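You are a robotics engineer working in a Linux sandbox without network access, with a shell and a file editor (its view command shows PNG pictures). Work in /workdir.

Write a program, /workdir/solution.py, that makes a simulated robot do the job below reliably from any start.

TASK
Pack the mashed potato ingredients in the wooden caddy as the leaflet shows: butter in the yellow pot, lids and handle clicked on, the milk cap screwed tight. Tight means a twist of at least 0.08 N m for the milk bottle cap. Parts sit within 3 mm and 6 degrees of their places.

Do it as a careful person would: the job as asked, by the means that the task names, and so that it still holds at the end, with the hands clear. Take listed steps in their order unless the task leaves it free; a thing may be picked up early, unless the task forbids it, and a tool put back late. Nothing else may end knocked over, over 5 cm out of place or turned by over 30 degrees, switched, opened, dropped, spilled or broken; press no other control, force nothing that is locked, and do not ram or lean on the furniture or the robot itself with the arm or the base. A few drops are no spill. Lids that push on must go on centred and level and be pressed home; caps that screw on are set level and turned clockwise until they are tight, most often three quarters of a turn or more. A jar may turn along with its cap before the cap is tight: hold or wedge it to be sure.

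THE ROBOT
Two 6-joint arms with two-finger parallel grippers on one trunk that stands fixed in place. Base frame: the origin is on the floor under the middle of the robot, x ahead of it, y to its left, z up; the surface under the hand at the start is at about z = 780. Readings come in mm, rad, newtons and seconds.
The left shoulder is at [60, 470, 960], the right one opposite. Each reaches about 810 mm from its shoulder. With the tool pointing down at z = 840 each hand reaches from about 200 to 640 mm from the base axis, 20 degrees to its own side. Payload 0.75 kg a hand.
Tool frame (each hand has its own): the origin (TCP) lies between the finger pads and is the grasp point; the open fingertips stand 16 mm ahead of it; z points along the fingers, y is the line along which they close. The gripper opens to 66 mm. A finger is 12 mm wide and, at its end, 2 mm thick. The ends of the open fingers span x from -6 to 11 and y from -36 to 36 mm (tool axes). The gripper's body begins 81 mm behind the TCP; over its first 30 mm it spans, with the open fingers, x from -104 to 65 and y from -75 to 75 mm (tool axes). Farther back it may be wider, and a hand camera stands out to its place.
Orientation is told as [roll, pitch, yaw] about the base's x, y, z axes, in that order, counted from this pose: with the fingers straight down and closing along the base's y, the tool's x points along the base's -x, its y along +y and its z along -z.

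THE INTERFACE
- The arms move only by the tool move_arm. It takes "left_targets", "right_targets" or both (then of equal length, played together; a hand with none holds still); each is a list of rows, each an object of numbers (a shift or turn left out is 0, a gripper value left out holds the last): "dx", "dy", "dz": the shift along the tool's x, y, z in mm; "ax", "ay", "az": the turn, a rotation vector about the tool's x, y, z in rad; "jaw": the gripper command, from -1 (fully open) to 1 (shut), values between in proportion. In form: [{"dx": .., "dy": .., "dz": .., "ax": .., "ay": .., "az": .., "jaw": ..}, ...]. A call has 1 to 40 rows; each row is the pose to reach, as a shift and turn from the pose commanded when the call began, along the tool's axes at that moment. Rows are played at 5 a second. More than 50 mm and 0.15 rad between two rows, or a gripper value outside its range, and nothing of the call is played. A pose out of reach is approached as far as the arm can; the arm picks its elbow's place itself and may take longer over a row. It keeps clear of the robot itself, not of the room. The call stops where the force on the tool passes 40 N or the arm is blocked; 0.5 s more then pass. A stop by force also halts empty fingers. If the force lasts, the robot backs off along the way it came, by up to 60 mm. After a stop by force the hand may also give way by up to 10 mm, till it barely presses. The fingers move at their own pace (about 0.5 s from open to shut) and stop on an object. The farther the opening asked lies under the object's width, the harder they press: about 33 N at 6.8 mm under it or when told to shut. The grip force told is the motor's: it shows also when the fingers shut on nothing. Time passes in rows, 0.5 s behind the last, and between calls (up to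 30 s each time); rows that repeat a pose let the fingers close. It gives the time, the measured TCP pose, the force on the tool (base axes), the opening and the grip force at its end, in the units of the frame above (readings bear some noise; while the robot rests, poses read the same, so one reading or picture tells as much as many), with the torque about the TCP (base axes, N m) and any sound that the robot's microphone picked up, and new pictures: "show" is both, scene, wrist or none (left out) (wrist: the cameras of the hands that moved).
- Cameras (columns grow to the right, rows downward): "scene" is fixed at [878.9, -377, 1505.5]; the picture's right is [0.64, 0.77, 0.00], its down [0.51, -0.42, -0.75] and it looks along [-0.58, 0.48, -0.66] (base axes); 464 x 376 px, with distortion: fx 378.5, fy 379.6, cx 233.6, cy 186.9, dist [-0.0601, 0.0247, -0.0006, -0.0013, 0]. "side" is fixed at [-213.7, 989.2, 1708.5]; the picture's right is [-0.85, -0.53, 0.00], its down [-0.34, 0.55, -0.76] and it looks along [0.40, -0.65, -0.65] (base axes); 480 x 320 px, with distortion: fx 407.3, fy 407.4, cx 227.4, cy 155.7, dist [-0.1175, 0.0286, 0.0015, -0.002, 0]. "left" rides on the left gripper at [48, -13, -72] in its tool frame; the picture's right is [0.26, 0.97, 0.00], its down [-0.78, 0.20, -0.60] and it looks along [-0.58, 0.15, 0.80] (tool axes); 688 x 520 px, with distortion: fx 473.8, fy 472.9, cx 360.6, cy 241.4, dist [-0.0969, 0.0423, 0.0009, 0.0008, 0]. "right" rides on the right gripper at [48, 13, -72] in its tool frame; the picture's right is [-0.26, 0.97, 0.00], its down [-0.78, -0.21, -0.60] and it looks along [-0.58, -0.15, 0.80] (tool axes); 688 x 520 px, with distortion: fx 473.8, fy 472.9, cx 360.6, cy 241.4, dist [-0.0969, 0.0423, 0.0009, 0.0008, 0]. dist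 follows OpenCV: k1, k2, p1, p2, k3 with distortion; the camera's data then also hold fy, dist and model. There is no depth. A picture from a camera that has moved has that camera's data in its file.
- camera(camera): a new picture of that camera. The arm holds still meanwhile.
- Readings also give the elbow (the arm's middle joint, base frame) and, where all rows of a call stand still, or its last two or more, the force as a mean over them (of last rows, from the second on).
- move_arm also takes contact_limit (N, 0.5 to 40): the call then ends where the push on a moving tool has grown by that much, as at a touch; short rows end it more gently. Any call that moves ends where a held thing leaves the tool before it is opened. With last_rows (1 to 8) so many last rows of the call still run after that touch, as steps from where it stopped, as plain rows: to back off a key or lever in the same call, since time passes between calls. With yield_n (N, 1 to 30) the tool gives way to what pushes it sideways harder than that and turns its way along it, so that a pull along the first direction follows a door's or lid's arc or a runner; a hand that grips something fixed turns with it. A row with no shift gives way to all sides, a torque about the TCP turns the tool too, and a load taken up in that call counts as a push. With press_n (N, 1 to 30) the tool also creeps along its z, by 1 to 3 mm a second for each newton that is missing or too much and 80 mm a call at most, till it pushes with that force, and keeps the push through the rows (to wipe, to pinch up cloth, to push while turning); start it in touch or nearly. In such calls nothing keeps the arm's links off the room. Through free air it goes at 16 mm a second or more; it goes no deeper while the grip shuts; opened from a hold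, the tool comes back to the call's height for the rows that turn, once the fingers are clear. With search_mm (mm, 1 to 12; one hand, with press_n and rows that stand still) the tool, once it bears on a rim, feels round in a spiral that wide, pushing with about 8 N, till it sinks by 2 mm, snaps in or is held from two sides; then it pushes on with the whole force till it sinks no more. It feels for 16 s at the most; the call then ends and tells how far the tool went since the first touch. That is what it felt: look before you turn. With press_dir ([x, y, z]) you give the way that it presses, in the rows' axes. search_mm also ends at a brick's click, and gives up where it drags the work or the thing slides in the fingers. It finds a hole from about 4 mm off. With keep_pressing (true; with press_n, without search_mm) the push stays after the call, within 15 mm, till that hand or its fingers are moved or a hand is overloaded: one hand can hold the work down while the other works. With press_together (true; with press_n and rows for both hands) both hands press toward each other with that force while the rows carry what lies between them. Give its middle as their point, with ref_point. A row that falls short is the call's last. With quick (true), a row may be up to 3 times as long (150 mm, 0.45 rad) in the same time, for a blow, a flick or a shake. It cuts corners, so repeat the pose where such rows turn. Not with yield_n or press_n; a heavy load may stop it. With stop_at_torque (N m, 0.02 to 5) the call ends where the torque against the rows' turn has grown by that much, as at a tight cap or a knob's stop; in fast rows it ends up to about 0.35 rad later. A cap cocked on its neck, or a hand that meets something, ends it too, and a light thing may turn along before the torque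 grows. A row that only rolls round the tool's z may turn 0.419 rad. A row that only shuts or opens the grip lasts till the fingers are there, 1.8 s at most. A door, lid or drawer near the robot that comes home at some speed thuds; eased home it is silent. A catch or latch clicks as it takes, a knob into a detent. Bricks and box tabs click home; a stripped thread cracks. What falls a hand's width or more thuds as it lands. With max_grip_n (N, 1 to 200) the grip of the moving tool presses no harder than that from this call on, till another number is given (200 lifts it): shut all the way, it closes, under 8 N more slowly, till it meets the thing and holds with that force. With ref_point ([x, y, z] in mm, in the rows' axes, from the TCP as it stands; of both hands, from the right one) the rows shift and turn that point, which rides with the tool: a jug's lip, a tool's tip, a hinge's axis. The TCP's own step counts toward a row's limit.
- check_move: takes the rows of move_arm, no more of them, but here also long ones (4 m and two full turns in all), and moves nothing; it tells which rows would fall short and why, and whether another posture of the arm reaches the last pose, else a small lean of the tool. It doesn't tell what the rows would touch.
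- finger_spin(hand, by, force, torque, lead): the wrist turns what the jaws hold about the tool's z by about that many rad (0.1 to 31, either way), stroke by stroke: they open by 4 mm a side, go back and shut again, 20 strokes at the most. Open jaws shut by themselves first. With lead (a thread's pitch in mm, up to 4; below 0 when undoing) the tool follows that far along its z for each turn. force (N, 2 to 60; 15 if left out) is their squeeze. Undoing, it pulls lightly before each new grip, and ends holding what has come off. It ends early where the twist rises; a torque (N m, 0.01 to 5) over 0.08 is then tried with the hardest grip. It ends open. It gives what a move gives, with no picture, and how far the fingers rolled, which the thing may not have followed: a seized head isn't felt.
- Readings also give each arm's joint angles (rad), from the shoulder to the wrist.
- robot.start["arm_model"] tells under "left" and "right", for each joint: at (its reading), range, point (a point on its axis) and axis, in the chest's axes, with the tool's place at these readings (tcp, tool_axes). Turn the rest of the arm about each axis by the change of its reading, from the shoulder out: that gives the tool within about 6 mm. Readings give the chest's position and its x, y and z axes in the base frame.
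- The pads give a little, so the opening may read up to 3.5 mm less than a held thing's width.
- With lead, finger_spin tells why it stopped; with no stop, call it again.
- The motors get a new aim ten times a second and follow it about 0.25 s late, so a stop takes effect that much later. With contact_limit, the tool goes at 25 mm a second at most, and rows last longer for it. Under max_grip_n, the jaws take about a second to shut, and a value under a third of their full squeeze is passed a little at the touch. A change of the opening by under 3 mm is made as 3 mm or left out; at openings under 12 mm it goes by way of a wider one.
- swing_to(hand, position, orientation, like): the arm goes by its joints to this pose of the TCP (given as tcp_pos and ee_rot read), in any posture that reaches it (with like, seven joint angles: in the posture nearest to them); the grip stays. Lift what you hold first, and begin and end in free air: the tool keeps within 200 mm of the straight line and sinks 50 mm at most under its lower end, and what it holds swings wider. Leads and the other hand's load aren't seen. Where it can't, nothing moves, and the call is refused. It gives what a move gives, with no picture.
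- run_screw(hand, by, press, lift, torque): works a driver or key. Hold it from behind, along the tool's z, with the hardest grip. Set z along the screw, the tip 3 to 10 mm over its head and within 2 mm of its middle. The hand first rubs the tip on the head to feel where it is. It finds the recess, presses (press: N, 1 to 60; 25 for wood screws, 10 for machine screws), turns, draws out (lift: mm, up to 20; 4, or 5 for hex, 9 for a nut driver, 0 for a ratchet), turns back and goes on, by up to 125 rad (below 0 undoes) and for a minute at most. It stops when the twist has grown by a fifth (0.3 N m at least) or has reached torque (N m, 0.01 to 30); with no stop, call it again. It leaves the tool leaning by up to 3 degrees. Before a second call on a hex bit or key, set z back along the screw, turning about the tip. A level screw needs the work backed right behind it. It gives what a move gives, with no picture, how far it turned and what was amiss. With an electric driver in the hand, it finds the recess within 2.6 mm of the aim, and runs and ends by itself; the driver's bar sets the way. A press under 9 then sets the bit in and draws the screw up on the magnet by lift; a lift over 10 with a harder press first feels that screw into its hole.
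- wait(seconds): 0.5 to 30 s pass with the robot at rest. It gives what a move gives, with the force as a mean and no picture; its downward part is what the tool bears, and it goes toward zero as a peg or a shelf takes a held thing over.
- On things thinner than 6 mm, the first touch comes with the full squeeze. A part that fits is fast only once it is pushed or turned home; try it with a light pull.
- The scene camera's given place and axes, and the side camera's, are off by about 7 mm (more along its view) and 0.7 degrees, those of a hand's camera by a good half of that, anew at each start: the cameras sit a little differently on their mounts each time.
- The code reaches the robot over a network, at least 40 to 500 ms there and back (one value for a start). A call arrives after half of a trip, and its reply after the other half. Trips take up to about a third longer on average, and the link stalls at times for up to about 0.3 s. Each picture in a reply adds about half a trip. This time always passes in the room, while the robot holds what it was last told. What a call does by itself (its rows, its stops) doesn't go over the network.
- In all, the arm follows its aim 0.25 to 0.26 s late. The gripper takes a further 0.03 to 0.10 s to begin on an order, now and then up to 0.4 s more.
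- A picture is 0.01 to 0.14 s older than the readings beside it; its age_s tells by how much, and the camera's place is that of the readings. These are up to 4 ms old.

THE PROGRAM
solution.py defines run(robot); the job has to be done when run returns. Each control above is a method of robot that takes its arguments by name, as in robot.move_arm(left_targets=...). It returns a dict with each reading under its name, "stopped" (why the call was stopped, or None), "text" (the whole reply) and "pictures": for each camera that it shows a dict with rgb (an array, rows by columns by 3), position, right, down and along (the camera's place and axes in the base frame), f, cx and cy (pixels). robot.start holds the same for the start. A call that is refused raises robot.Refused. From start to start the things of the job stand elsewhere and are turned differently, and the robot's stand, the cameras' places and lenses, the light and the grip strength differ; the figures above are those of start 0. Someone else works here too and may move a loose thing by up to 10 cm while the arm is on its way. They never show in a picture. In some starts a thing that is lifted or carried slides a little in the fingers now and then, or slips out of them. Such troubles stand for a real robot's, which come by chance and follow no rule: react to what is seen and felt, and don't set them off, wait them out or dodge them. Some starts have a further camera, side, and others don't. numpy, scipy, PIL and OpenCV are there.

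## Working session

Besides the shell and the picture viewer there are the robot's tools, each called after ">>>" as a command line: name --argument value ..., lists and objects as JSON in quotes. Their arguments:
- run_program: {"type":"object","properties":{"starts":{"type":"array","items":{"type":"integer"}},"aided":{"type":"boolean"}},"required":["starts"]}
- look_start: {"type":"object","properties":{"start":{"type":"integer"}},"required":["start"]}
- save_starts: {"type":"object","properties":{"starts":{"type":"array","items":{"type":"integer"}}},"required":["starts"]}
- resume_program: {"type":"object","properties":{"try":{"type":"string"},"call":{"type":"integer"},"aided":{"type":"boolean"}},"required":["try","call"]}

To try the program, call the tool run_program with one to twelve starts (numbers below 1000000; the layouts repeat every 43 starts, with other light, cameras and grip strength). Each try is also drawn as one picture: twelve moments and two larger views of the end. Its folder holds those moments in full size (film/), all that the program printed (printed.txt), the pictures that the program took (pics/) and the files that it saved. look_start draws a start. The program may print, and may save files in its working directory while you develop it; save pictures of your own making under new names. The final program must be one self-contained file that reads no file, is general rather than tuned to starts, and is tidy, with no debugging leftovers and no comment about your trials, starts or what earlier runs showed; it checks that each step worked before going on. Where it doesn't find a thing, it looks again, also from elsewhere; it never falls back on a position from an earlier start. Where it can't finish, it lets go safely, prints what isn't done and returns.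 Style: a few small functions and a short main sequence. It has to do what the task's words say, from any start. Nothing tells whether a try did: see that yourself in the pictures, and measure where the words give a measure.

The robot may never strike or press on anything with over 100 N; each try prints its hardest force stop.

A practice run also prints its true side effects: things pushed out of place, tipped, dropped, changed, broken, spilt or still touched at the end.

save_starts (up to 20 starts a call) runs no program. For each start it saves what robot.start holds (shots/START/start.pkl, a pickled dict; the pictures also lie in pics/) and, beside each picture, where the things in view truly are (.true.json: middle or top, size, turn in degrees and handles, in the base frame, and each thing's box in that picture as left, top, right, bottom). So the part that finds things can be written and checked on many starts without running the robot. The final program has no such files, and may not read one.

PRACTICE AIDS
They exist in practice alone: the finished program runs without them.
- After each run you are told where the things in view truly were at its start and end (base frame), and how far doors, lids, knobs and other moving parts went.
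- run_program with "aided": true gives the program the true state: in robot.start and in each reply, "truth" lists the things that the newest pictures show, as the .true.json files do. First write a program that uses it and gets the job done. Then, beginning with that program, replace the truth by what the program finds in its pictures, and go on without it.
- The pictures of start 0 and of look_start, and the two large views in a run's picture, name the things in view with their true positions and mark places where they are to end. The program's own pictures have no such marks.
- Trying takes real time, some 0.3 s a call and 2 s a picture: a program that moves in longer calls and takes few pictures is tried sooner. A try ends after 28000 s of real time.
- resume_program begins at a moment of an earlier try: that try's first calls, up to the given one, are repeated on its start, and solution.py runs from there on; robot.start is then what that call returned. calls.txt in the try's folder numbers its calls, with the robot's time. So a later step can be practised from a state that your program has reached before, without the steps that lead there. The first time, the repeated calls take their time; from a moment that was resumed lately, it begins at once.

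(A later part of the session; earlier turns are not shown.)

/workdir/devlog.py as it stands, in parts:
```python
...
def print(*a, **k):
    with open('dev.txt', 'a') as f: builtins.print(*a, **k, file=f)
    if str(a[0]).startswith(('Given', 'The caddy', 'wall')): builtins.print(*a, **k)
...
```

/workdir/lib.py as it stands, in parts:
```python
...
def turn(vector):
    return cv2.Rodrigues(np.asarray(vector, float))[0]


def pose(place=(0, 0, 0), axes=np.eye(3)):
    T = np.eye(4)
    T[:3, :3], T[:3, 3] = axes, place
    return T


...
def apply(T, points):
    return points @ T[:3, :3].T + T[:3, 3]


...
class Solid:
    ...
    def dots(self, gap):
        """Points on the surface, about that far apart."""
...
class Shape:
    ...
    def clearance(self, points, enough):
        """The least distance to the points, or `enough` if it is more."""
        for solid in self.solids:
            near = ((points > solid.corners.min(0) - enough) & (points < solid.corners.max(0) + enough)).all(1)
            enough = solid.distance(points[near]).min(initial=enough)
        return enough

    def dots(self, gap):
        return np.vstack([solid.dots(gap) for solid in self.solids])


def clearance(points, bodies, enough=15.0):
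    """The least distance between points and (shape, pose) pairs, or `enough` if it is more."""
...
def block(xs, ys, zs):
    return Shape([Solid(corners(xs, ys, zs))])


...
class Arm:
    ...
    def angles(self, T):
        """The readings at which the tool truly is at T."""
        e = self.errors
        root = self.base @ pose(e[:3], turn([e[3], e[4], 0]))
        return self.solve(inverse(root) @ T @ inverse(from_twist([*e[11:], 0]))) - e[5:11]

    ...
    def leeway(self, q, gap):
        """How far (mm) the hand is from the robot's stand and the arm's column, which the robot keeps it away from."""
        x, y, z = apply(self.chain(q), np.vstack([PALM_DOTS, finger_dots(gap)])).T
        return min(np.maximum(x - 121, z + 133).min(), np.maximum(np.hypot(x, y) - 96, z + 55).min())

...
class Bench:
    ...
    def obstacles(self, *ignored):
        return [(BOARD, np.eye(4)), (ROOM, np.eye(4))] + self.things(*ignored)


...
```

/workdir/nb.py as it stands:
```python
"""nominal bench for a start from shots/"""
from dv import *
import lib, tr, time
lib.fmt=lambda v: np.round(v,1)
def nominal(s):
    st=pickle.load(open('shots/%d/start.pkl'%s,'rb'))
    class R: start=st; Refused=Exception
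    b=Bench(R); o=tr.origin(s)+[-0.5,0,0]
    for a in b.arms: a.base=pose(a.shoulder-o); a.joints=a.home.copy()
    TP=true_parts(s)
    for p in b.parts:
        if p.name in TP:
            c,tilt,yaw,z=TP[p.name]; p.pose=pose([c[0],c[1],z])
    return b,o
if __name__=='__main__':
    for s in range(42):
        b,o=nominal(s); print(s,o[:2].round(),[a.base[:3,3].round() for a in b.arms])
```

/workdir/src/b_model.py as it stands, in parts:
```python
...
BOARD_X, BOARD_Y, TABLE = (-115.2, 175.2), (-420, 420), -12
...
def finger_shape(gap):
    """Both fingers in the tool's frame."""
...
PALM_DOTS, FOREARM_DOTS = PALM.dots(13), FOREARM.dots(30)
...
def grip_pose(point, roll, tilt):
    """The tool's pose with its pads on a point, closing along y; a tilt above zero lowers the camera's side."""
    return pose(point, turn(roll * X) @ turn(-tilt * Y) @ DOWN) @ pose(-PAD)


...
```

>>> run_program --starts '[32,75,118,77,49,45,59,64]' --aided true

```text
start 32: the program ran to its end; ended at 260 s after 75 calls; force stops 0; side effects: caddy milk cap is still touched; picture: runs/051_start32/film.png
truly, at the start (base frame, mm): long divider middle [460.0, -230.0, 811.0], turned -90.0 degrees; short divider middle [415.0, -230.0, 811.0], turned -90.0 degrees; short divider middle [370.0, -230.0, 811.0], turned -90.0 degrees; garlic pot middle [223.0, 413.0, 820.0], turned 91.0 degrees; celery leaves pot middle [253.0, 340.0, 820.0], turned -90.0 degrees; cream cheese pot middle [253.0, 255.0, 820.0], turned -90.0 degrees; butter pot middle [352.0, 439.0, 820.0], turned -156.0 degrees; butter cube middle [343.0, 340.0, 804.0], turned -78.0 degrees; small milk bottle middle [263.0, -145.0, 837.0], turned -90.0 degrees; salt shaker middle [308.0,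 -270.0, 823.0], turned -90.0 degrees; pepper shaker middle [314.0, -411.0, 811.0], turned -126.0 degrees; purple pot lid middle [433.0, 340.0, 798.0], turned -90.0 degrees; green pot lid middle [343.0, 255.0, 798.0], turned -90.0 degrees; blue pot lid middle [433.0, 425.0, 798.0], turned -90.0 degrees; yellow pot lid middle [433.0, 255.0, 798.0], turned -90.0 degrees; milk bottle cap middle [211.0, -391.0, 787.0], turned 14.0 degrees
truly, at the end (base frame, mm): long divider middle [460.0, -230.0, 811.0], turned -90.0 degrees; short divider middle [415.0, -230.0, 811.0], turned -90.0 degrees; short divider middle [370.0, -230.0, 811.0], turned -90.0 degrees; garlic pot middle [223.0, 413.0, 820.0], turned 91.0 degrees; celery leaves pot middle [253.0, 340.0, 820.0], turned -90.0 degrees; cream cheese pot middle [253.0, 255.0, 820.0], turned -90.0 degrees; butter pot middle [352.0, 439.0, 820.0], turned -156.0 degrees; butter cube middle [343.0, 340.0, 804.0], turned -78.0 degrees; small milk bottle middle [263.0, -145.0, 837.0], turned -90.0 degrees; salt shaker middle [308.0, -270.0, 823.0], turned -90.0 degrees; pepper shaker middle [314.0, -411.0, 811.0], turned -126.0 degrees; purple pot lid middle [433.0, 340.0, 798.0], turned -90.0 degrees; green pot lid middle [343.0, 255.0, 798.0], turned -90.0 degrees; blue pot lid middle [433.0, 425.0, 798.0], turned -90.0 degrees; yellow pot lid middle [433.0, 255.0, 798.0], turned -90.0 degrees; milk bottle cap middle [207.0, -393.0, 822.0], turned 13.0 degrees
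wall 452 waited 230 cpu 82 MB 309 calls 75

start 75: the program ran to its end; ended at 322 s after 100 calls; force stops 3, the hardest at 69 N; side effects: caddy milk cap is still touched; picture: runs/051_start75/film.png
truly, at the start (base frame, mm): long divider middle [460.0, -230.0, 811.0], turned -90.0 degrees; short divider middle [415.0, -230.0, 811.0], turned -90.0 degrees; short divider middle [370.0, -230.0, 811.0], turned -90.0 degrees; garlic pot middle [223.0, 413.0, 820.0], turned 91.0 degrees; celery leaves pot middle [253.0, 340.0, 820.0], turned -90.0 degrees; cream cheese pot middle [253.0, 255.0, 820.0], turned -90.0 degrees; butter pot middle [352.0, 439.0, 820.0], turned -156.0 degrees; butter cube middle [343.0, 340.0, 804.0], turned -78.0 degrees; small milk bottle middle [263.0, -145.0, 837.0], turned -90.0 degrees; salt shaker middle [308.0, -270.0, 823.0], turned -90.0 degrees; pepper shaker middle [314.0, -411.0, 811.0], turned -126.0 degrees; purple pot lid middle [433.0, 340.0, 798.0], turned -90.0 degrees; green pot lid middle [343.0, 255.0, 798.0], turned -90.0 degrees; blue pot lid middle [433.0, 425.0, 798.0], turned -90.0 degrees; yellow pot lid middle [433.0, 255.0, 798.0], turned -90.0 degrees; milk bottle cap middle [211.0, -391.0, 787.0], turned 14.0 degrees
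truly, at the end (base frame, mm): long divider middle [463.0, -230.0, 811.0], turned -90.0 degrees; short divider middle [418.0, -231.0, 811.0], turned -90.0 degrees; short divider middle [373.0, -231.0, 811.0], turned -90.0 degrees; garlic pot middle [223.0, 412.0, 820.0], turned 91.0 degrees; celery leaves pot middle [253.0, 339.0, 820.0], turned -90.0 degrees; cream cheese pot middle [254.0, 254.0, 820.0], turned -90.0 degrees; butter pot middle [352.0, 438.0, 820.0], turned -155.0 degrees; butter cube middle [343.0, 339.0, 804.0], turned -78.0 degrees; small milk bottle middle [266.0, -146.0, 837.0], turned -90.0 degrees; salt shaker middle [311.0, -271.0, 823.0], turned -90.0 degrees; pepper shaker middle [314.0, -411.0, 811.0], turned -126.0 degrees; purple pot lid middle [433.0, 340.0, 798.0], turned -90.0 degrees; green pot lid middle [344.0, 254.0, 798.0], turned -90.0 degrees; blue pot lid middle [433.0, 425.0, 798.0], turned -90.0 degrees; yellow pot lid middle [434.0, 255.0, 798.0], turned -90.0 degrees; milk bottle cap middle [211.0, -392.0, 824.0], turned 14.0 degrees
wall 537 waited 308 cpu 90 MB 307 calls 100

start 118: the program ran to its end; ended at 289 s after 83 calls; force stops 1, the hardest at 49 N; side effects: caddy milk cap is still touched; picture: runs/051_start118/film.png
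truly, at the start (base frame, mm): long divider middle [460.0, -230.0, 811.0], turned -90.0 degrees; short divider middle [415.0, -230.0, 811.0], turned -90.0 degrees; short divider middle [370.0, -230.0, 811.0], turned -90.0 degrees; garlic pot middle [223.0, 413.0, 820.0], turned 91.0 degrees; celery leaves pot middle [253.0, 340.0, 820.0], turned -90.0 degrees; cream cheese pot middle [253.0, 255.0, 820.0], turned -90.0 degrees; butter pot middle [352.0, 439.0, 820.0], turned -156.0 degrees; butter cube middle [343.0, 340.0, 804.0], turned -78.0 degrees; small milk bottle middle [263.0, -145.0, 837.0], turned -90.0 degrees; salt shaker middle [308.0, -270.0, 823.0], turned -90.0 degrees; pepper shaker middle [314.0, -411.0, 811.0], turned -126.0 degrees; purple pot lid middle [433.0, 340.0, 798.0], turned -90.0 degrees; green pot lid middle [343.0, 255.0, 798.0], turned -90.0 degrees; blue pot lid middle [433.0, 425.0, 798.0], turned -90.0 degrees; yellow pot lid middle [433.0, 255.0, 798.0], turned -90.0 degrees; milk bottle cap middle [211.0, -391.0, 787.0], turned 14.0 degrees
truly, at the end (base frame, mm): long divider middle [463.0, -230.0, 811.0], turned -90.0 degrees; short divider middle [418.0, -231.0, 811.0], turned -90.0 degrees; short divider middle [373.0, -231.0, 811.0], turned -90.0 degrees; garlic pot middle [223.0, 412.0, 820.0], turned 91.0 degrees; celery leaves pot middle [253.0, 339.0, 820.0], turned -90.0 degrees; cream cheese pot middle [254.0, 254.0, 820.0], turned -90.0 degrees; butter pot middle [352.0, 438.0, 820.0], turned -155.0 degrees; butter cube middle [343.0, 339.0, 804.0], turned -78.0 degrees; small milk bottle middle [265.0, -146.0, 837.0], turned -90.0 degrees; salt shaker middle [311.0, -271.0, 823.0], turned -90.0 degrees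; pepper shaker middle [314.0, -411.0, 811.0], turned -126.0 degrees; purple pot lid middle [433.0, 339.0, 798.0], turned -90.0 degrees; green pot lid middle [344.0, 254.0, 798.0], turned -90.0 degrees; blue pot lid middle [433.0, 424.0, 798.0], turned -90.0 degrees; yellow pot lid middle [434.0, 254.0, 798.0], turned -90.0 degrees; milk bottle cap middle [210.0, -391.0, 822.0], turned 14.0 degrees
wall 444 waited 269 cpu 72 MB 300 calls 83

start 77: the program ran to its end; ended at 362 s after 107 calls; force stops 0; side effects: none; picture: runs/051_start77/film.png
truly, at the start (base frame, mm): long divider middle [660.0, -230.0, 811.0], turned -90.0 degrees; short divider middle [615.0, -230.0, 811.0], turned -90.0 degrees; short divider middle [570.0, -230.0, 811.0], turned -90.0 degrees; garlic pot middle [468.0, 489.0, 814.0], turned 86.0 degrees; celery leaves pot middle [415.0, 402.0, 820.0], turned -170.0 degrees; cream cheese pot middle [453.0, 255.0, 820.0], turned -90.0 degrees; butter pot middle [550.0, 411.0, 820.0], turned -46.0 degrees; butter cube middle [543.0, 340.0, 804.0], turned -78.0 degrees; small milk bottle middle [463.0, -145.0, 837.0], turned -90.0 degrees; salt shaker middle [508.0, -270.0, 823.0], turned -90.0 degrees; pepper shaker middle [571.0, -117.0, 823.0], turned -34.0 degrees; purple pot lid middle [633.0, 340.0, 798.0], turned -90.0 degrees; green pot lid middle [543.0, 255.0, 798.0], turned -90.0 degrees; blue pot lid middle [633.0, 425.0, 798.0], turned -90.0 degrees; yellow pot lid middle [633.0, 255.0, 798.0], turned -90.0 degrees; milk bottle cap middle [448.0, -215.0, 799.0], turned -90.0 degrees
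truly, at the end (base frame, mm): long divider middle [641.0, -229.0, 806.0], turned -90.0 degrees; short divider middle [615.0, -230.0, 811.0], turned -90.0 degrees; short divider middle [549.0, -229.0, 802.0], turned -90.0 degrees; garlic pot middle [468.0, 489.0, 814.0], turned 86.0 degrees; celery leaves pot middle [415.0, 402.0, 820.0], turned -170.0 degrees; cream cheese pot middle [453.0, 255.0, 820.0], turned -90.0 degrees; butter pot middle [550.0, 411.0, 820.0], turned -46.0 degrees; butter cube middle [543.0, 340.0, 804.0], turned -78.0 degrees; small milk bottle middle [463.0, -145.0, 837.0], turned -90.0 degrees; salt shaker middle [508.0, -270.0, 823.0], turned -90.0 degrees; pepper shaker middle [571.0, -117.0, 823.0], turned -34.0 degrees; purple pot lid middle [633.0, 340.0, 798.0], turned -90.0 degrees; green pot lid middle [543.0, 255.0, 798.0], turned -90.0 degrees; blue pot lid middle [633.0, 425.0, 798.0], turned -90.0 degrees; yellow pot lid middle [633.0, 255.0, 798.0], turned -90.0 degrees; milk bottle cap middle [448.0, -215.0, 799.0], turned -90.0 degrees
wall 647 waited 320 cpu 173 MB 307 calls 107

start 49: the program ran to its end; ended at 318 s after 105 calls; force stops 0; side effects: none; picture: runs/051_start49/film.png
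truly, at the start (base frame, mm): long divider middle [560.0, -330.0, 811.0], turned -90.0 degrees; short divider middle [515.0, -330.0, 811.0], turned -90.0 degrees; short divider middle [470.0, -330.0, 811.0], turned -90.0 degrees; garlic pot middle [344.0, 320.0, 820.0], turned -33.0 degrees; celery leaves pot middle [353.0, 240.0, 820.0], turned -90.0 degrees; cream cheese pot middle [353.0, 155.0, 820.0], turned -90.0 degrees; butter pot middle [455.0, 351.0, 820.0], turned 156.0 degrees; butter cube middle [443.0, 240.0, 804.0], turned -78.0 degrees; small milk bottle middle [363.0, -245.0, 837.0], turned -90.0 degrees; salt shaker middle [408.0, -370.0, 823.0], turned -90.0 degrees; pepper shaker middle [408.0, -432.0, 823.0], turned -90.0 degrees; purple pot lid middle [533.0, 240.0, 798.0], turned -90.0 degrees; green pot lid middle [443.0, 155.0, 798.0], turned -90.0 degrees; blue pot lid middle [533.0, 325.0, 798.0], turned -90.0 degrees; yellow pot lid middle [533.0, 155.0, 798.0], turned -90.0 degrees; milk bottle cap middle [348.0, -315.0, 799.0], turned -90.0 degrees
truly, at the end (base frame, mm): long divider middle [533.0, -331.0, 804.0], turned -90.0 degrees; short divider middle [514.0, -330.0, 811.0], turned -90.0 degrees; short divider middle [453.0, -329.0, 803.0], turned -90.0 degrees; garlic pot middle [344.0, 320.0, 820.0], turned -33.0 degrees; celery leaves pot middle [353.0, 240.0, 820.0], turned -90.0 degrees; cream cheese pot middle [353.0, 155.0, 820.0], turned -90.0 degrees; butter pot middle [455.0, 351.0, 820.0], turned 156.0 degrees; butter cube middle [443.0, 240.0, 804.0], turned -78.0 degrees; small milk bottle middle [363.0, -245.0, 837.0], turned -90.0 degrees; salt shaker middle [408.0, -370.0, 823.0], turned -90.0 degrees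; pepper shaker middle [408.0, -432.0, 823.0], turned -90.0 degrees; purple pot lid middle [533.0, 240.0, 798.0], turned -90.0 degrees; green pot lid middle [443.0, 155.0, 798.0], turned -90.0 degrees; blue pot lid middle [533.0, 325.0, 798.0], turned -90.0 degrees; yellow pot lid middle [533.0, 155.0, 798.0], turned -90.0 degrees; milk bottle cap middle [348.0, -315.0, 799.0], turned -90.0 degrees
wall 547 waited 284 cpu 104 MB 306 calls 105

start 45: the program ran to its end; ended at 309 s after 101 calls; force stops 0; side effects: none; picture: runs/051_start45/film.png
truly, at the start (base frame, mm): long divider middle [510.0, -180.0, 811.0], turned -90.0 degrees; short divider middle [465.0, -180.0, 811.0], turned -90.0 degrees; short divider middle [420.0, -180.0, 811.0], turned -90.0 degrees; garlic pot middle [315.0, 499.0, 820.0], turned -2.0 degrees; celery leaves pot middle [303.0, 390.0, 820.0], turned -90.0 degrees; cream cheese pot middle [303.0, 305.0, 820.0], turned -90.0 degrees; butter pot middle [393.0, 475.0, 820.0], turned -90.0 degrees; butter cube middle [393.0, 390.0, 804.0], turned -78.0 degrees; small milk bottle middle [313.0, -95.0, 837.0], turned -90.0 degrees; salt shaker middle [358.0, -220.0, 823.0], turned -90.0 degrees; pepper shaker middle [278.0, -337.0, 811.0], turned -5.0 degrees; purple pot lid middle [483.0, 390.0, 798.0], turned -90.0 degrees; green pot lid middle [393.0, 305.0, 798.0], turned -90.0 degrees; blue pot lid middle [483.0, 475.0, 798.0], turned -90.0 degrees; yellow pot lid middle [483.0, 305.0, 798.0], turned -90.0 degrees; milk bottle cap middle [298.0, -165.0, 799.0], turned -90.0 degrees
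truly, at the end (base frame, mm): long divider middle [505.0, -179.0, 823.0], turned -90.0 degrees; short divider middle [465.0, -180.0, 811.0], turned -90.0 degrees; short divider middle [397.0, -181.0, 801.0], turned -90.0 degrees; garlic pot middle [315.0, 499.0, 820.0], turned -2.0 degrees; celery leaves pot middle [303.0, 390.0, 820.0], turned -90.0 degrees; cream cheese pot middle [303.0, 305.0, 820.0], turned -90.0 degrees; butter pot middle [393.0, 475.0, 820.0], turned -90.0 degrees; butter cube middle [393.0, 390.0, 804.0], turned -78.0 degrees; small milk bottle middle [313.0, -95.0, 837.0], turned -90.0 degrees; salt shaker middle [358.0, -220.0, 823.0], turned -90.0 degrees; pepper shaker middle [278.0, -337.0, 811.0], turned -5.0 degrees; purple pot lid middle [483.0, 390.0, 798.0], turned -90.0 degrees; green pot lid middle [393.0, 305.0, 798.0], turned -90.0 degrees; blue pot lid middle [483.0, 475.0, 798.0], turned -90.0 degrees; yellow pot lid middle [483.0, 305.0, 798.0], turned -90.0 degrees; milk bottle cap middle [298.0, -165.0, 799.0], turned -90.0 degrees
wall 521 waited 287 cpu 88 MB 308 calls 101

start 59: the program ran to its end; ended at 305 s after 103 calls; force stops 0; side effects: none; picture: runs/051_start59/film.png
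truly, at the start (base frame, mm): long divider middle [610.0, -330.0, 811.0], turned -90.0 degrees; short divider middle [565.0, -330.0, 811.0], turned -90.0 degrees; short divider middle [520.0, -330.0, 811.0], turned -90.0 degrees; garlic pot middle [390.0, 388.0, 815.0], turned 34.0 degrees; celery leaves pot middle [403.0, 240.0, 820.0], turned -90.0 degrees; cream cheese pot middle [403.0, 155.0, 820.0], turned -90.0 degrees; butter pot middle [493.0, 325.0, 820.0], turned -90.0 degrees; butter cube middle [493.0, 240.0, 804.0], turned -78.0 degrees; small milk bottle middle [413.0, -245.0, 837.0], turned -90.0 degrees; salt shaker middle [476.0, -222.0, 823.0], turned -86.0 degrees; pepper shaker middle [359.0, -490.0, 811.0], turned 8.0 degrees; purple pot lid middle [583.0, 240.0, 798.0], turned -90.0 degrees; green pot lid middle [493.0, 155.0, 798.0], turned -90.0 degrees; blue pot lid middle [582.0, 375.0, 797.0], turned -75.0 degrees; yellow pot lid middle [583.0, 155.0, 798.0], turned -90.0 degrees; milk bottle cap middle [398.0, -315.0, 799.0], turned -90.0 degrees
truly, at the end (base frame, mm): long divider middle [586.0, -331.0, 806.0], turned -90.0 degrees; short divider middle [564.0, -330.0, 811.0], turned -90.0 degrees; short divider middle [499.0, -328.0, 802.0], turned -90.0 degrees; garlic pot middle [390.0, 388.0, 815.0], turned 34.0 degrees; celery leaves pot middle [403.0, 240.0, 820.0], turned -90.0 degrees; cream cheese pot middle [403.0, 155.0, 820.0], turned -90.0 degrees; butter pot middle [493.0, 325.0, 820.0], turned -90.0 degrees; butter cube middle [493.0, 240.0, 804.0], turned -78.0 degrees; small milk bottle middle [413.0, -245.0, 837.0], turned -90.0 degrees; salt shaker middle [476.0, -222.0, 823.0], turned -86.0 degrees; pepper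 shaker middle [359.0, -490.0, 811.0], turned 8.0 degrees; purple pot lid middle [583.0, 240.0, 798.0], turned -90.0 degrees; green pot lid middle [493.0, 155.0, 798.0], turned -90.0 degrees; blue pot lid middle [582.0, 375.0, 797.0], turned -75.0 degrees; yellow pot lid middle [583.0, 155.0, 798.0], turned -90.0 degrees; milk bottle cap middle [398.0, -315.0, 799.0], turned -90.0 degrees
wall 503 waited 282 cpu 84 MB 307 calls 103

start 64: the program ran to its end; ended at 342 s after 110 calls; force stops 0; side effects: none; picture: runs/051_start64/film.png
truly, at the start (base frame, mm): long divider middle [460.0, -180.0, 811.0], turned -90.0 degrees; short divider middle [415.0, -180.0, 811.0], turned -90.0 degrees; short divider middle [370.0, -180.0, 811.0], turned -90.0 degrees; garlic pot middle [245.0, 575.0, 805.0], turned -179.0 degrees; celery leaves pot middle [253.0, 390.0, 820.0], turned -90.0 degrees; cream cheese pot middle [253.0, 305.0, 820.0], turned -90.0 degrees; butter pot middle [335.0, 514.0, 820.0], turned -19.0 degrees; butter cube middle [343.0, 390.0, 804.0], turned -78.0 degrees; small milk bottle middle [263.0, -95.0, 837.0], turned -90.0 degrees; salt shaker middle [308.0, -220.0, 823.0], turned -90.0 degrees; pepper shaker middle [328.0, -356.0, 811.0], turned -133.0 degrees; purple pot lid middle [433.0, 390.0, 798.0], turned -90.0 degrees; green pot lid middle [343.0, 305.0, 798.0], turned -90.0 degrees; blue pot lid middle [426.0, 506.0, 798.0], turned -152.0 degrees; yellow pot lid middle [433.0, 305.0, 798.0], turned -90.0 degrees; milk bottle cap middle [248.0, -165.0, 799.0], turned -90.0 degrees
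truly, at the end (base frame, mm): long divider middle [440.0, -180.0, 806.0], turned -91.0 degrees; short divider middle [415.0, -180.0, 811.0], turned -90.0 degrees; short divider middle [370.0, -184.0, 811.0], turned -90.0 degrees; garlic pot middle [245.0, 575.0, 805.0], turned -179.0 degrees; celery leaves pot middle [253.0, 390.0, 820.0], turned -90.0 degrees; cream cheese pot middle [253.0, 305.0, 820.0], turned -90.0 degrees; butter pot middle [335.0, 514.0, 820.0], turned -19.0 degrees; butter cube middle [343.0, 390.0, 804.0], turned -78.0 degrees; small milk bottle middle [263.0, -95.0, 837.0], turned -90.0 degrees; salt shaker middle [308.0, -220.0, 823.0], turned -90.0 degrees; pepper shaker middle [328.0, -356.0, 811.0], turned -133.0 degrees; purple pot lid middle [433.0, 390.0, 798.0], turned -90.0 degrees; green pot lid middle [343.0, 305.0, 798.0], turned -90.0 degrees; blue pot lid middle [426.0, 506.0, 798.0], turned -152.0 degrees; yellow pot lid middle [433.0, 305.0, 798.0], turned -90.0 degrees; milk bottle cap middle [248.0, -165.0, 799.0], turned -90.0 degrees
wall 549 waited 318 cpu 103 MB 311 calls 110
```

```bash
cd /workdir; for s in 32 75 118; do echo == $s; sed -n '/^CAP/,$p' runs/051_start$s/dev.txt | cut -c1-260; done; head -1 runs/051_start75/dev.txt; cat cl.py
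```

```text
== 32
CAP [-107.4 -441.1 -11.7] True 1.33 48.8 ([[-0.74, -0.64, -0.2], [-0.62, 0.77, -0.17], [0.26, -0.0, -0.97]], np.float64(0.49223195250637275))
    spot milk cap q0.88 n54 [-1.0 -0.1 1.1 -0.0 0.1 0.0]
    grip [2.2 1.2 -1.1 -0.3 0.7 -0.0] F [-0.7 3.3 9.3] gap 34.0 
CAP lifted 34.0 0
wall 452 waited 230 cpu 82 MB 309 calls 75
== 75
CAP [-107.5 -440.9 -11.8] True 1.10 48.8 ([[-0.81, -0.55, -0.21], [-0.53, 0.83, -0.14], [0.26, 0.0, -0.97]], np.float64(3.6034891697028115))
    spot milk cap q0.92 n52 [-1.0 0.0 1.1 0.0 0.0 0.0]
Trying again the right hand was stopped: stopped in row 5 (right hand): the force on the tool passed its limit at 48 N (the readings are from after the stop); the commanded pose is now the measured one
    track caddy q0.84 n361 [-0.1 0.0 0.2 -0.1 0.0 0.0]
CAP [-108.5 -440.9 -10.6] True 0.85 48.8 ([[-0.81, -0.55, -0.22], [-0.53, 0.83, -0.14], [0.26, 0.0, -0.97]], np.float64(2.617365064020561))
    spot milk cap q0.92 n53 [0.2 -0.0 0.2 -0.0 0.1 0.0]
Trying again the right hand was stopped: stopped in row 5 (right hand): the force on the tool passed its limit at 69 N (the readings are from after the stop); the commanded pose is now the measured one
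    track caddy q0.83 n360 [0.0 -0.0 0.0 -0.0 -0.0 0.0]
CAP [-108.3 -440.9 -10.5] True 0.97 48.8 ([[-0.82, -0.55, -0.15], [-0.54, 0.83, -0.09], [0.17, 0.0, -0.98]], np.float64(0.34235303862919864))
    spot milk cap q0.92 n54 [-0.1 -0.1 0.1 0.0 0.1 0.0]
Trying again the right hand was stopped: stopped in row 6 (right hand): the force on the tool passed its limit at 56 N (the readings are from after the stop); the commanded pose is now the measured one
    track caddy q0.84 n364 [-0.0 -0.0 0.0 0.0 0.0 0.0]
CAP [-108.4 -441.0 -10.4] True 0.88 48.8 ([[-0.82, -0.55, -0.15], [-0.54, 0.83, -0.09], [0.17, 0.0, -0.98]], np.float64(0.49734993290817897))
    spot milk cap q0.92 n54 [-0.1 -0.1 0.2 0.0 0.1 0.0]
    grip [-0.5 1.8 -0.9 -0.1 0.2 0.0] F [-0.5 1.6 0.0] gap 33.8 stops so far: 3, the hardest at 69 N
CAP lifted 33.8 3
wall 537 waited 308 cpu 90 MB 307 calls 100
== 118
CAP [-107.4 -441.4 -12.4] True 2.64 42.8 ([[-0.78, -0.61, -0.13], [-0.6, 0.79, -0.11], [0.17, -0.0, -0.99]], np.float64(0.8595589648244015))
    spot milk cap q0.88 n55 [-1.4 0.4 2.0 0.0 0.1 0.0]
Trying again the right hand was stopped: stopped in row 6 (right hand): the force on the tool passed its limit at 49 N (the readings are from after the stop); the commanded pose is now the measured one
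    track caddy q0.81 n362 [-0.1 -0.0 0.3 -0.2 0.2 0.1]
CAP [-108.8 -441.0 -10.4] True 0.99 48.8 ([[-0.77, -0.61, -0.2], [-0.59, 0.79, -0.16], [0.26, -0.0, -0.97]], np.float64(0.48156097337273707))
    spot milk cap q0.88 n54 [0.0 -0.3 0.3 0.0 0.1 0.0]
    grip [-0.8 1.8 -1.5 -0.2 -0.1 -0.3] F [0.1 1.4 5.2] gap 33.8 stops so far: 1, the hardest at 49 N
CAP lifted 33.8 1
wall 444 waited 269 cpu 72 MB 300 calls 83
cwd /workdir/runs/051_start75 265604139
from dv import *
import sys
L=loadlog.load(rundir(sys.argv[1]),False)
for k in range(int(sys.argv[2]),int(sys.argv[3])):
    n,kw,o=L[k]; h='right' if 'right_targets' in kw else 'left'; rows=kw[h+'_targets']
    print(k,h[0],len(rows),kw.get('show') or '',kw.get('max_grip_n') or '',o[h+'_tcp_pos'],np.round(o[h+'_force']),o[h+'_finger_gap'],o[h+'_finger_force'],o.get('heard') or '',(o['stopped'] or '')[:60])
```

```bash
cd /workdir; cat > p8.py <<'E'
from nb import *
b,o=nominal(32); arm=b.arms[1]
P={p.name:p for p in b.parts}
P['salt top'].pose=pose([-80,-330,0]); P['pepper top'].pose=pose([-80,-385,0]); cap=P['milk cap']
bodies=b.obstacles(cap); board=block(BOARD_X,BOARD_Y,(TABLE,0))
for gap,hold in ((49,9),(43,9),(43,11),(40,11)):
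 F=finger_shape(gap).dots(1.5); F=F[F[:,2]>-20]
 print('gap',gap,'hold',hold,'   ',*['%7d'%y for y in list(range(-60,-29,5))+list(range(30,61,5))])
 for tilt in range(-40,1,5):
  g=grip_pose(hold*Z,0,np.radians(tilt)); r=[]
  for yaw in list(range(-60,-29,5))+list(range(30,61,5)):
    T=cap.pose@pose(axes=turn(np.radians(yaw)*Z)); q=arm.angles(T@g)
    r.append('%3.0f/%3.0f'%(board.clearance(apply(T@g,F),9),arm.leeway(q,gap)))
  print('           %4d    '%tilt,*r, round(clearance(apply(cap.pose@pose(axes=turn(-.8*Z))@g,PALM_DOTS),bodies,30)))
E
python3 p8.py; python3 cl.py 051_start75 66 76
```

```text
gap 49 hold 9         -60     -55     -50     -45     -40     -35     -30      30      35      40      45      50      55      60
            -40       1/ -2  -0/  1  -2/  4  -3/  6  -4/  7  -5/  9  -5/ 11  -4/ 11  -3/  9  -2/  7  -1/  6   1/  4   2/  1   4/ -2 -2
            -35       1/ -3  -0/ -1  -2/  2  -3/  5  -4/  7  -5/  9  -5/ 11  -4/ 11  -3/  9  -1/  7  -0/  5   1/  2   3/ -1   4/ -3 0
            -30       1/ -4  -0/ -2  -2/ -0  -3/  3  -4/  6  -5/  8  -6/ 10  -3/ 10  -2/  8  -1/  6   1/  3   2/ -0   4/ -2   5/ -4 7
            -25       2/ -6  -0/ -4  -2/ -1  -3/  0  -4/  3  -5/  7  -6/ 10  -3/ 10  -2/  7  -0/  3   1/  0   3/ -1   4/ -4   6/ -6 13
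            -20       1/ -6  -0/ -5  -2/ -3  -3/ -1  -4/  1  -5/  4  -6/  7  -3/  7  -1/  4   0/  1   2/ -1   3/ -3   5/ -5   7/ -6 17
            -15       1/ -7  -1/ -6  -2/ -5  -3/ -3  -4/ -1  -5/  1  -6/  4  -3/  4  -1/  1   0/ -1   2/ -3   4/ -5   6/ -6   7/ -7 22
            -10       1/ -8  -1/ -7  -2/ -7  -3/ -7  -4/ -5  -5/ -1  -6/  1  -2/  1  -1/ -1   1/ -3   3/ -5   4/ -7   6/ -7   8/ -8 27
             -5       1/ -9  -1/ -8  -2/ -9  -3/ -9  -4/ -8  -5/ -6  -6/ -3  -2/ -1  -0/ -2   2/ -5   3/ -7   5/ -7   7/ -8   8/ -9 30
              0       0/-10  -1/ -9  -3/-10  -4/-11  -4/-12  -5/-11  -6/ -9  -2/ -3  -0/ -4   2/ -7   4/ -8   5/ -8   7/ -9   9/-10 30
gap 43 hold 9         -60     -55     -50     -45     -40     -35     -30      30      35      40      45      50      55      60
            -40       3/  0   1/  3  -0/  6  -1/  8  -2/ 10  -3/ 11  -3/ 12  -4/ 12  -4/ 11  -3/ 10  -2/  8  -1/  6   1/  3   2/  0 -2
            -35       3/ -1   1/  1   0/  4  -1/  7  -2/  9  -3/ 11  -3/ 12  -4/ 12  -3/ 11  -2/  9  -1/  7  -0/  4   1/  1   3/ -1 0
            -30       3/ -3   2/ -1   0/  2  -1/  5  -2/  8  -3/ 10  -3/ 12  -4/ 12  -3/ 10  -2/  8  -1/  5   1/  2   2/ -1   4/ -2 7
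            -25       3/ -5   1/ -2  -0/ -0  -1/  3  -2/  5  -3/  8  -4/ 11  -3/ 11  -3/  8  -2/  5  -0/  3   1/ -0   2/ -1   4/ -3 13
            -20       3/ -6   1/ -5  -0/ -2  -1/  0  -2/  3  -3/  6  -4/  9  -3/  9  -2/  6  -1/  3   0/  0   2/ -1   3/ -3   5/ -5 17
            -15       3/ -6   1/ -6  -0/ -5  -1/ -3  -2/ -0  -3/  3  -4/  6  -3/  6  -2/  3  -1/  0   1/ -1   2/ -3   4/ -5   5/ -6 22
            -10       2/ -7   1/ -7  -1/ -7  -2/ -7  -3/ -5  -3/ -1  -4/  3  -3/  3  -2/  0  -1/ -1   1/ -3   3/ -5   4/ -6   6/ -7 27
             -5       2/ -7   0/ -7  -1/ -9  -2/ -9  -3/ -8  -3/ -6  -4/ -3  -3/  0  -2/ -2   0/ -3   2/ -5   3/ -6   5/ -7   6/ -7 30
              0       1/ -8   0/ -8  -1/-10  -2/-11  -3/-12  -4/-11  -4/ -9  -2/ -2  -1/ -3   0/ -5   2/ -7   3/ -8   5/ -8   7/ -8 30
gap 43 hold 11         -60     -55     -50     -45     -40     -35     -30      30      35      40      45      50      55      60
            -40       3/  0   1/  3  -0/  6  -1/  8  -2/ 10  -3/ 11  -3/ 12  -3/ 12  -3/ 11  -2/ 10  -1/  8   0/  6   1/  3   3/  0 -1
            -35       3/ -1   1/  1   0/  4  -1/  7  -2/  9  -3/ 11  -3/ 12  -3/ 12  -3/ 11  -2/  9  -0/  7   1/  4   2/  1   3/ -0 2
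            -30       3/ -3   2/  0   0/  2  -1/  5  -2/  8  -3/ 10  -3/ 12  -3/ 12  -2/ 10  -1/  8   0/  5   1/  2   3/  0   4/ -2 9
            -25       3/ -5   1/ -2   0/  1  -1/  3  -2/  5  -3/  8  -3/ 11  -3/ 11  -2/  8  -1/  5   1/  3   2/  1   3/ -1   5/ -3 13
            -20       3/ -6   1/ -5   0/ -2  -1/  1  -2/  3  -3/  6  -3/  9  -3/  9  -2/  6  -0/  3   1/  1   2/ -1   4/ -3   5/ -4 19
            -15       3/ -6   1/ -6  -0/ -5  -1/ -3  -2/ -0  -3/  3  -3/  6  -2/  6  -1/  3  -0/  1   1/ -1   3/ -3   4/ -4   6/ -4 24
            -10       2/ -6   1/ -7  -0/ -7  -1/ -7  -2/ -5  -3/ -1  -3/  3  -2/  3  -1/  1   0/ -1   1/ -3   3/ -5   4/ -5   6/ -5 29
             -5       2/ -6   1/ -7  -0/ -9  -1/ -9  -2/ -8  -3/ -6  -3/ -3  -2/  0  -1/ -1   0/ -3   2/ -5   3/ -5   5/ -5   6/ -5 30
              0       2/ -6   1/ -7  -1/-10  -1/-11  -2/-12  -3/-11  -3/ -9  -2/ -1  -1/ -3   0/ -5   2/ -6   4/ -6   5/ -6   7/ -6 30
gap 40 hold 11         -60     -55     -50     -45     -40     -35     -30      30      35      40      45      50      55      60
            -40       3/  2   2/  4   1/  7  -0/  9  -1/ 10  -2/ 11  -2/ 12  -3/ 12  -3/ 11  -2/ 10  -1/  9  -0/  7   1/  4   2/  2 -1
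            -35       3/ -1   2/  3   1/  5   0/  8  -1/ 10  -2/ 11  -2/ 12  -3/ 12  -2/ 11  -2/ 10  -1/  8   0/  5   1/  3   3/  0 2
            -30       4/ -3   2/  0   1/  3   0/  6  -1/  9  -2/ 11  -2/ 12  -3/ 12  -2/ 11  -1/  9  -1/  6   1/  3   2/  1   3/ -1 9
            -25       4/ -5   2/ -2   1/  1  -0/  4  -1/  6  -2/  9  -2/ 12  -3/ 12  -1/  9  -1/  6  -0/  4   1/  1   2/ -0   4/ -2 13
            -20       4/ -6   2/ -5   1/ -2  -0/  1  -1/  4  -2/  6  -2/  9  -2/  9  -1/  6  -0/  4   0/  1   1/ -0   3/ -2   4/ -3 19
            -15       3/ -6   2/ -6   1/ -5  -0/ -3  -1/ -0  -2/  4  -2/  7  -2/  7  -1/  4  -0/  1   1/  0   2/ -2   3/ -3   5/ -4 24
            -10       3/ -6   2/ -7   1/ -7  -0/ -7  -1/ -5  -2/ -1  -2/  3  -2/  4  -1/  1   0/  0   1/ -2   2/ -3   3/ -5   5/ -5 29
             -5       3/ -6   1/ -7   0/ -9  -0/ -9  -1/ -8  -2/ -6  -3/ -3  -2/  1  -1/ -0   0/ -2   1/ -4   2/ -5   4/ -5   5/ -5 30
              0       3/ -6   1/ -7   0/-10  -1/-11  -1/-12  -2/-11  -2/ -9  -2/ -1  -1/ -2   0/ -4   1/ -5   3/ -6   4/ -6   6/ -6 30
66 r 3   [260.2, -469.5, 1110.5] [-0. -0.  0.] 65.9 0.0  
67 r 16   [213.3, -396.2, 833.3] [-0.  0.  0.] 65.9 0.1  
68 r 1 wrist  [213.2, -396.1, 833.3] [0. 0. 0.] 65.9 0.0  
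69 r 7   [218.2, -388.1, 813.8] [-1. -1. -1.] 49.0 0.1  
70 r 4   [220.1, -388.0, 814.1] [-1. -1. -2.] 49.0 0.1  
71 r 7   [220.2, -388.3, 808.9] [1. 1. 5.] 49.0 0.6  stopped in row 5 (right hand): the force on the tool passed 
72 r 3   [218.4, -389.0, 809.6] [ 1. -0. -1.] 65.9 0.1  
73 r 26   [248.6, -16.3, 1033.7] [-0.  2.  1.] 65.9 0.0  
74 r 1 wrist  [249.2, -15.2, 1032.2] [3. 6. 3.] 65.9 0.0  
75 r 3   [249.3, -15.5, 1032.0] [2. 4. 1.] 65.9 0.0  
```

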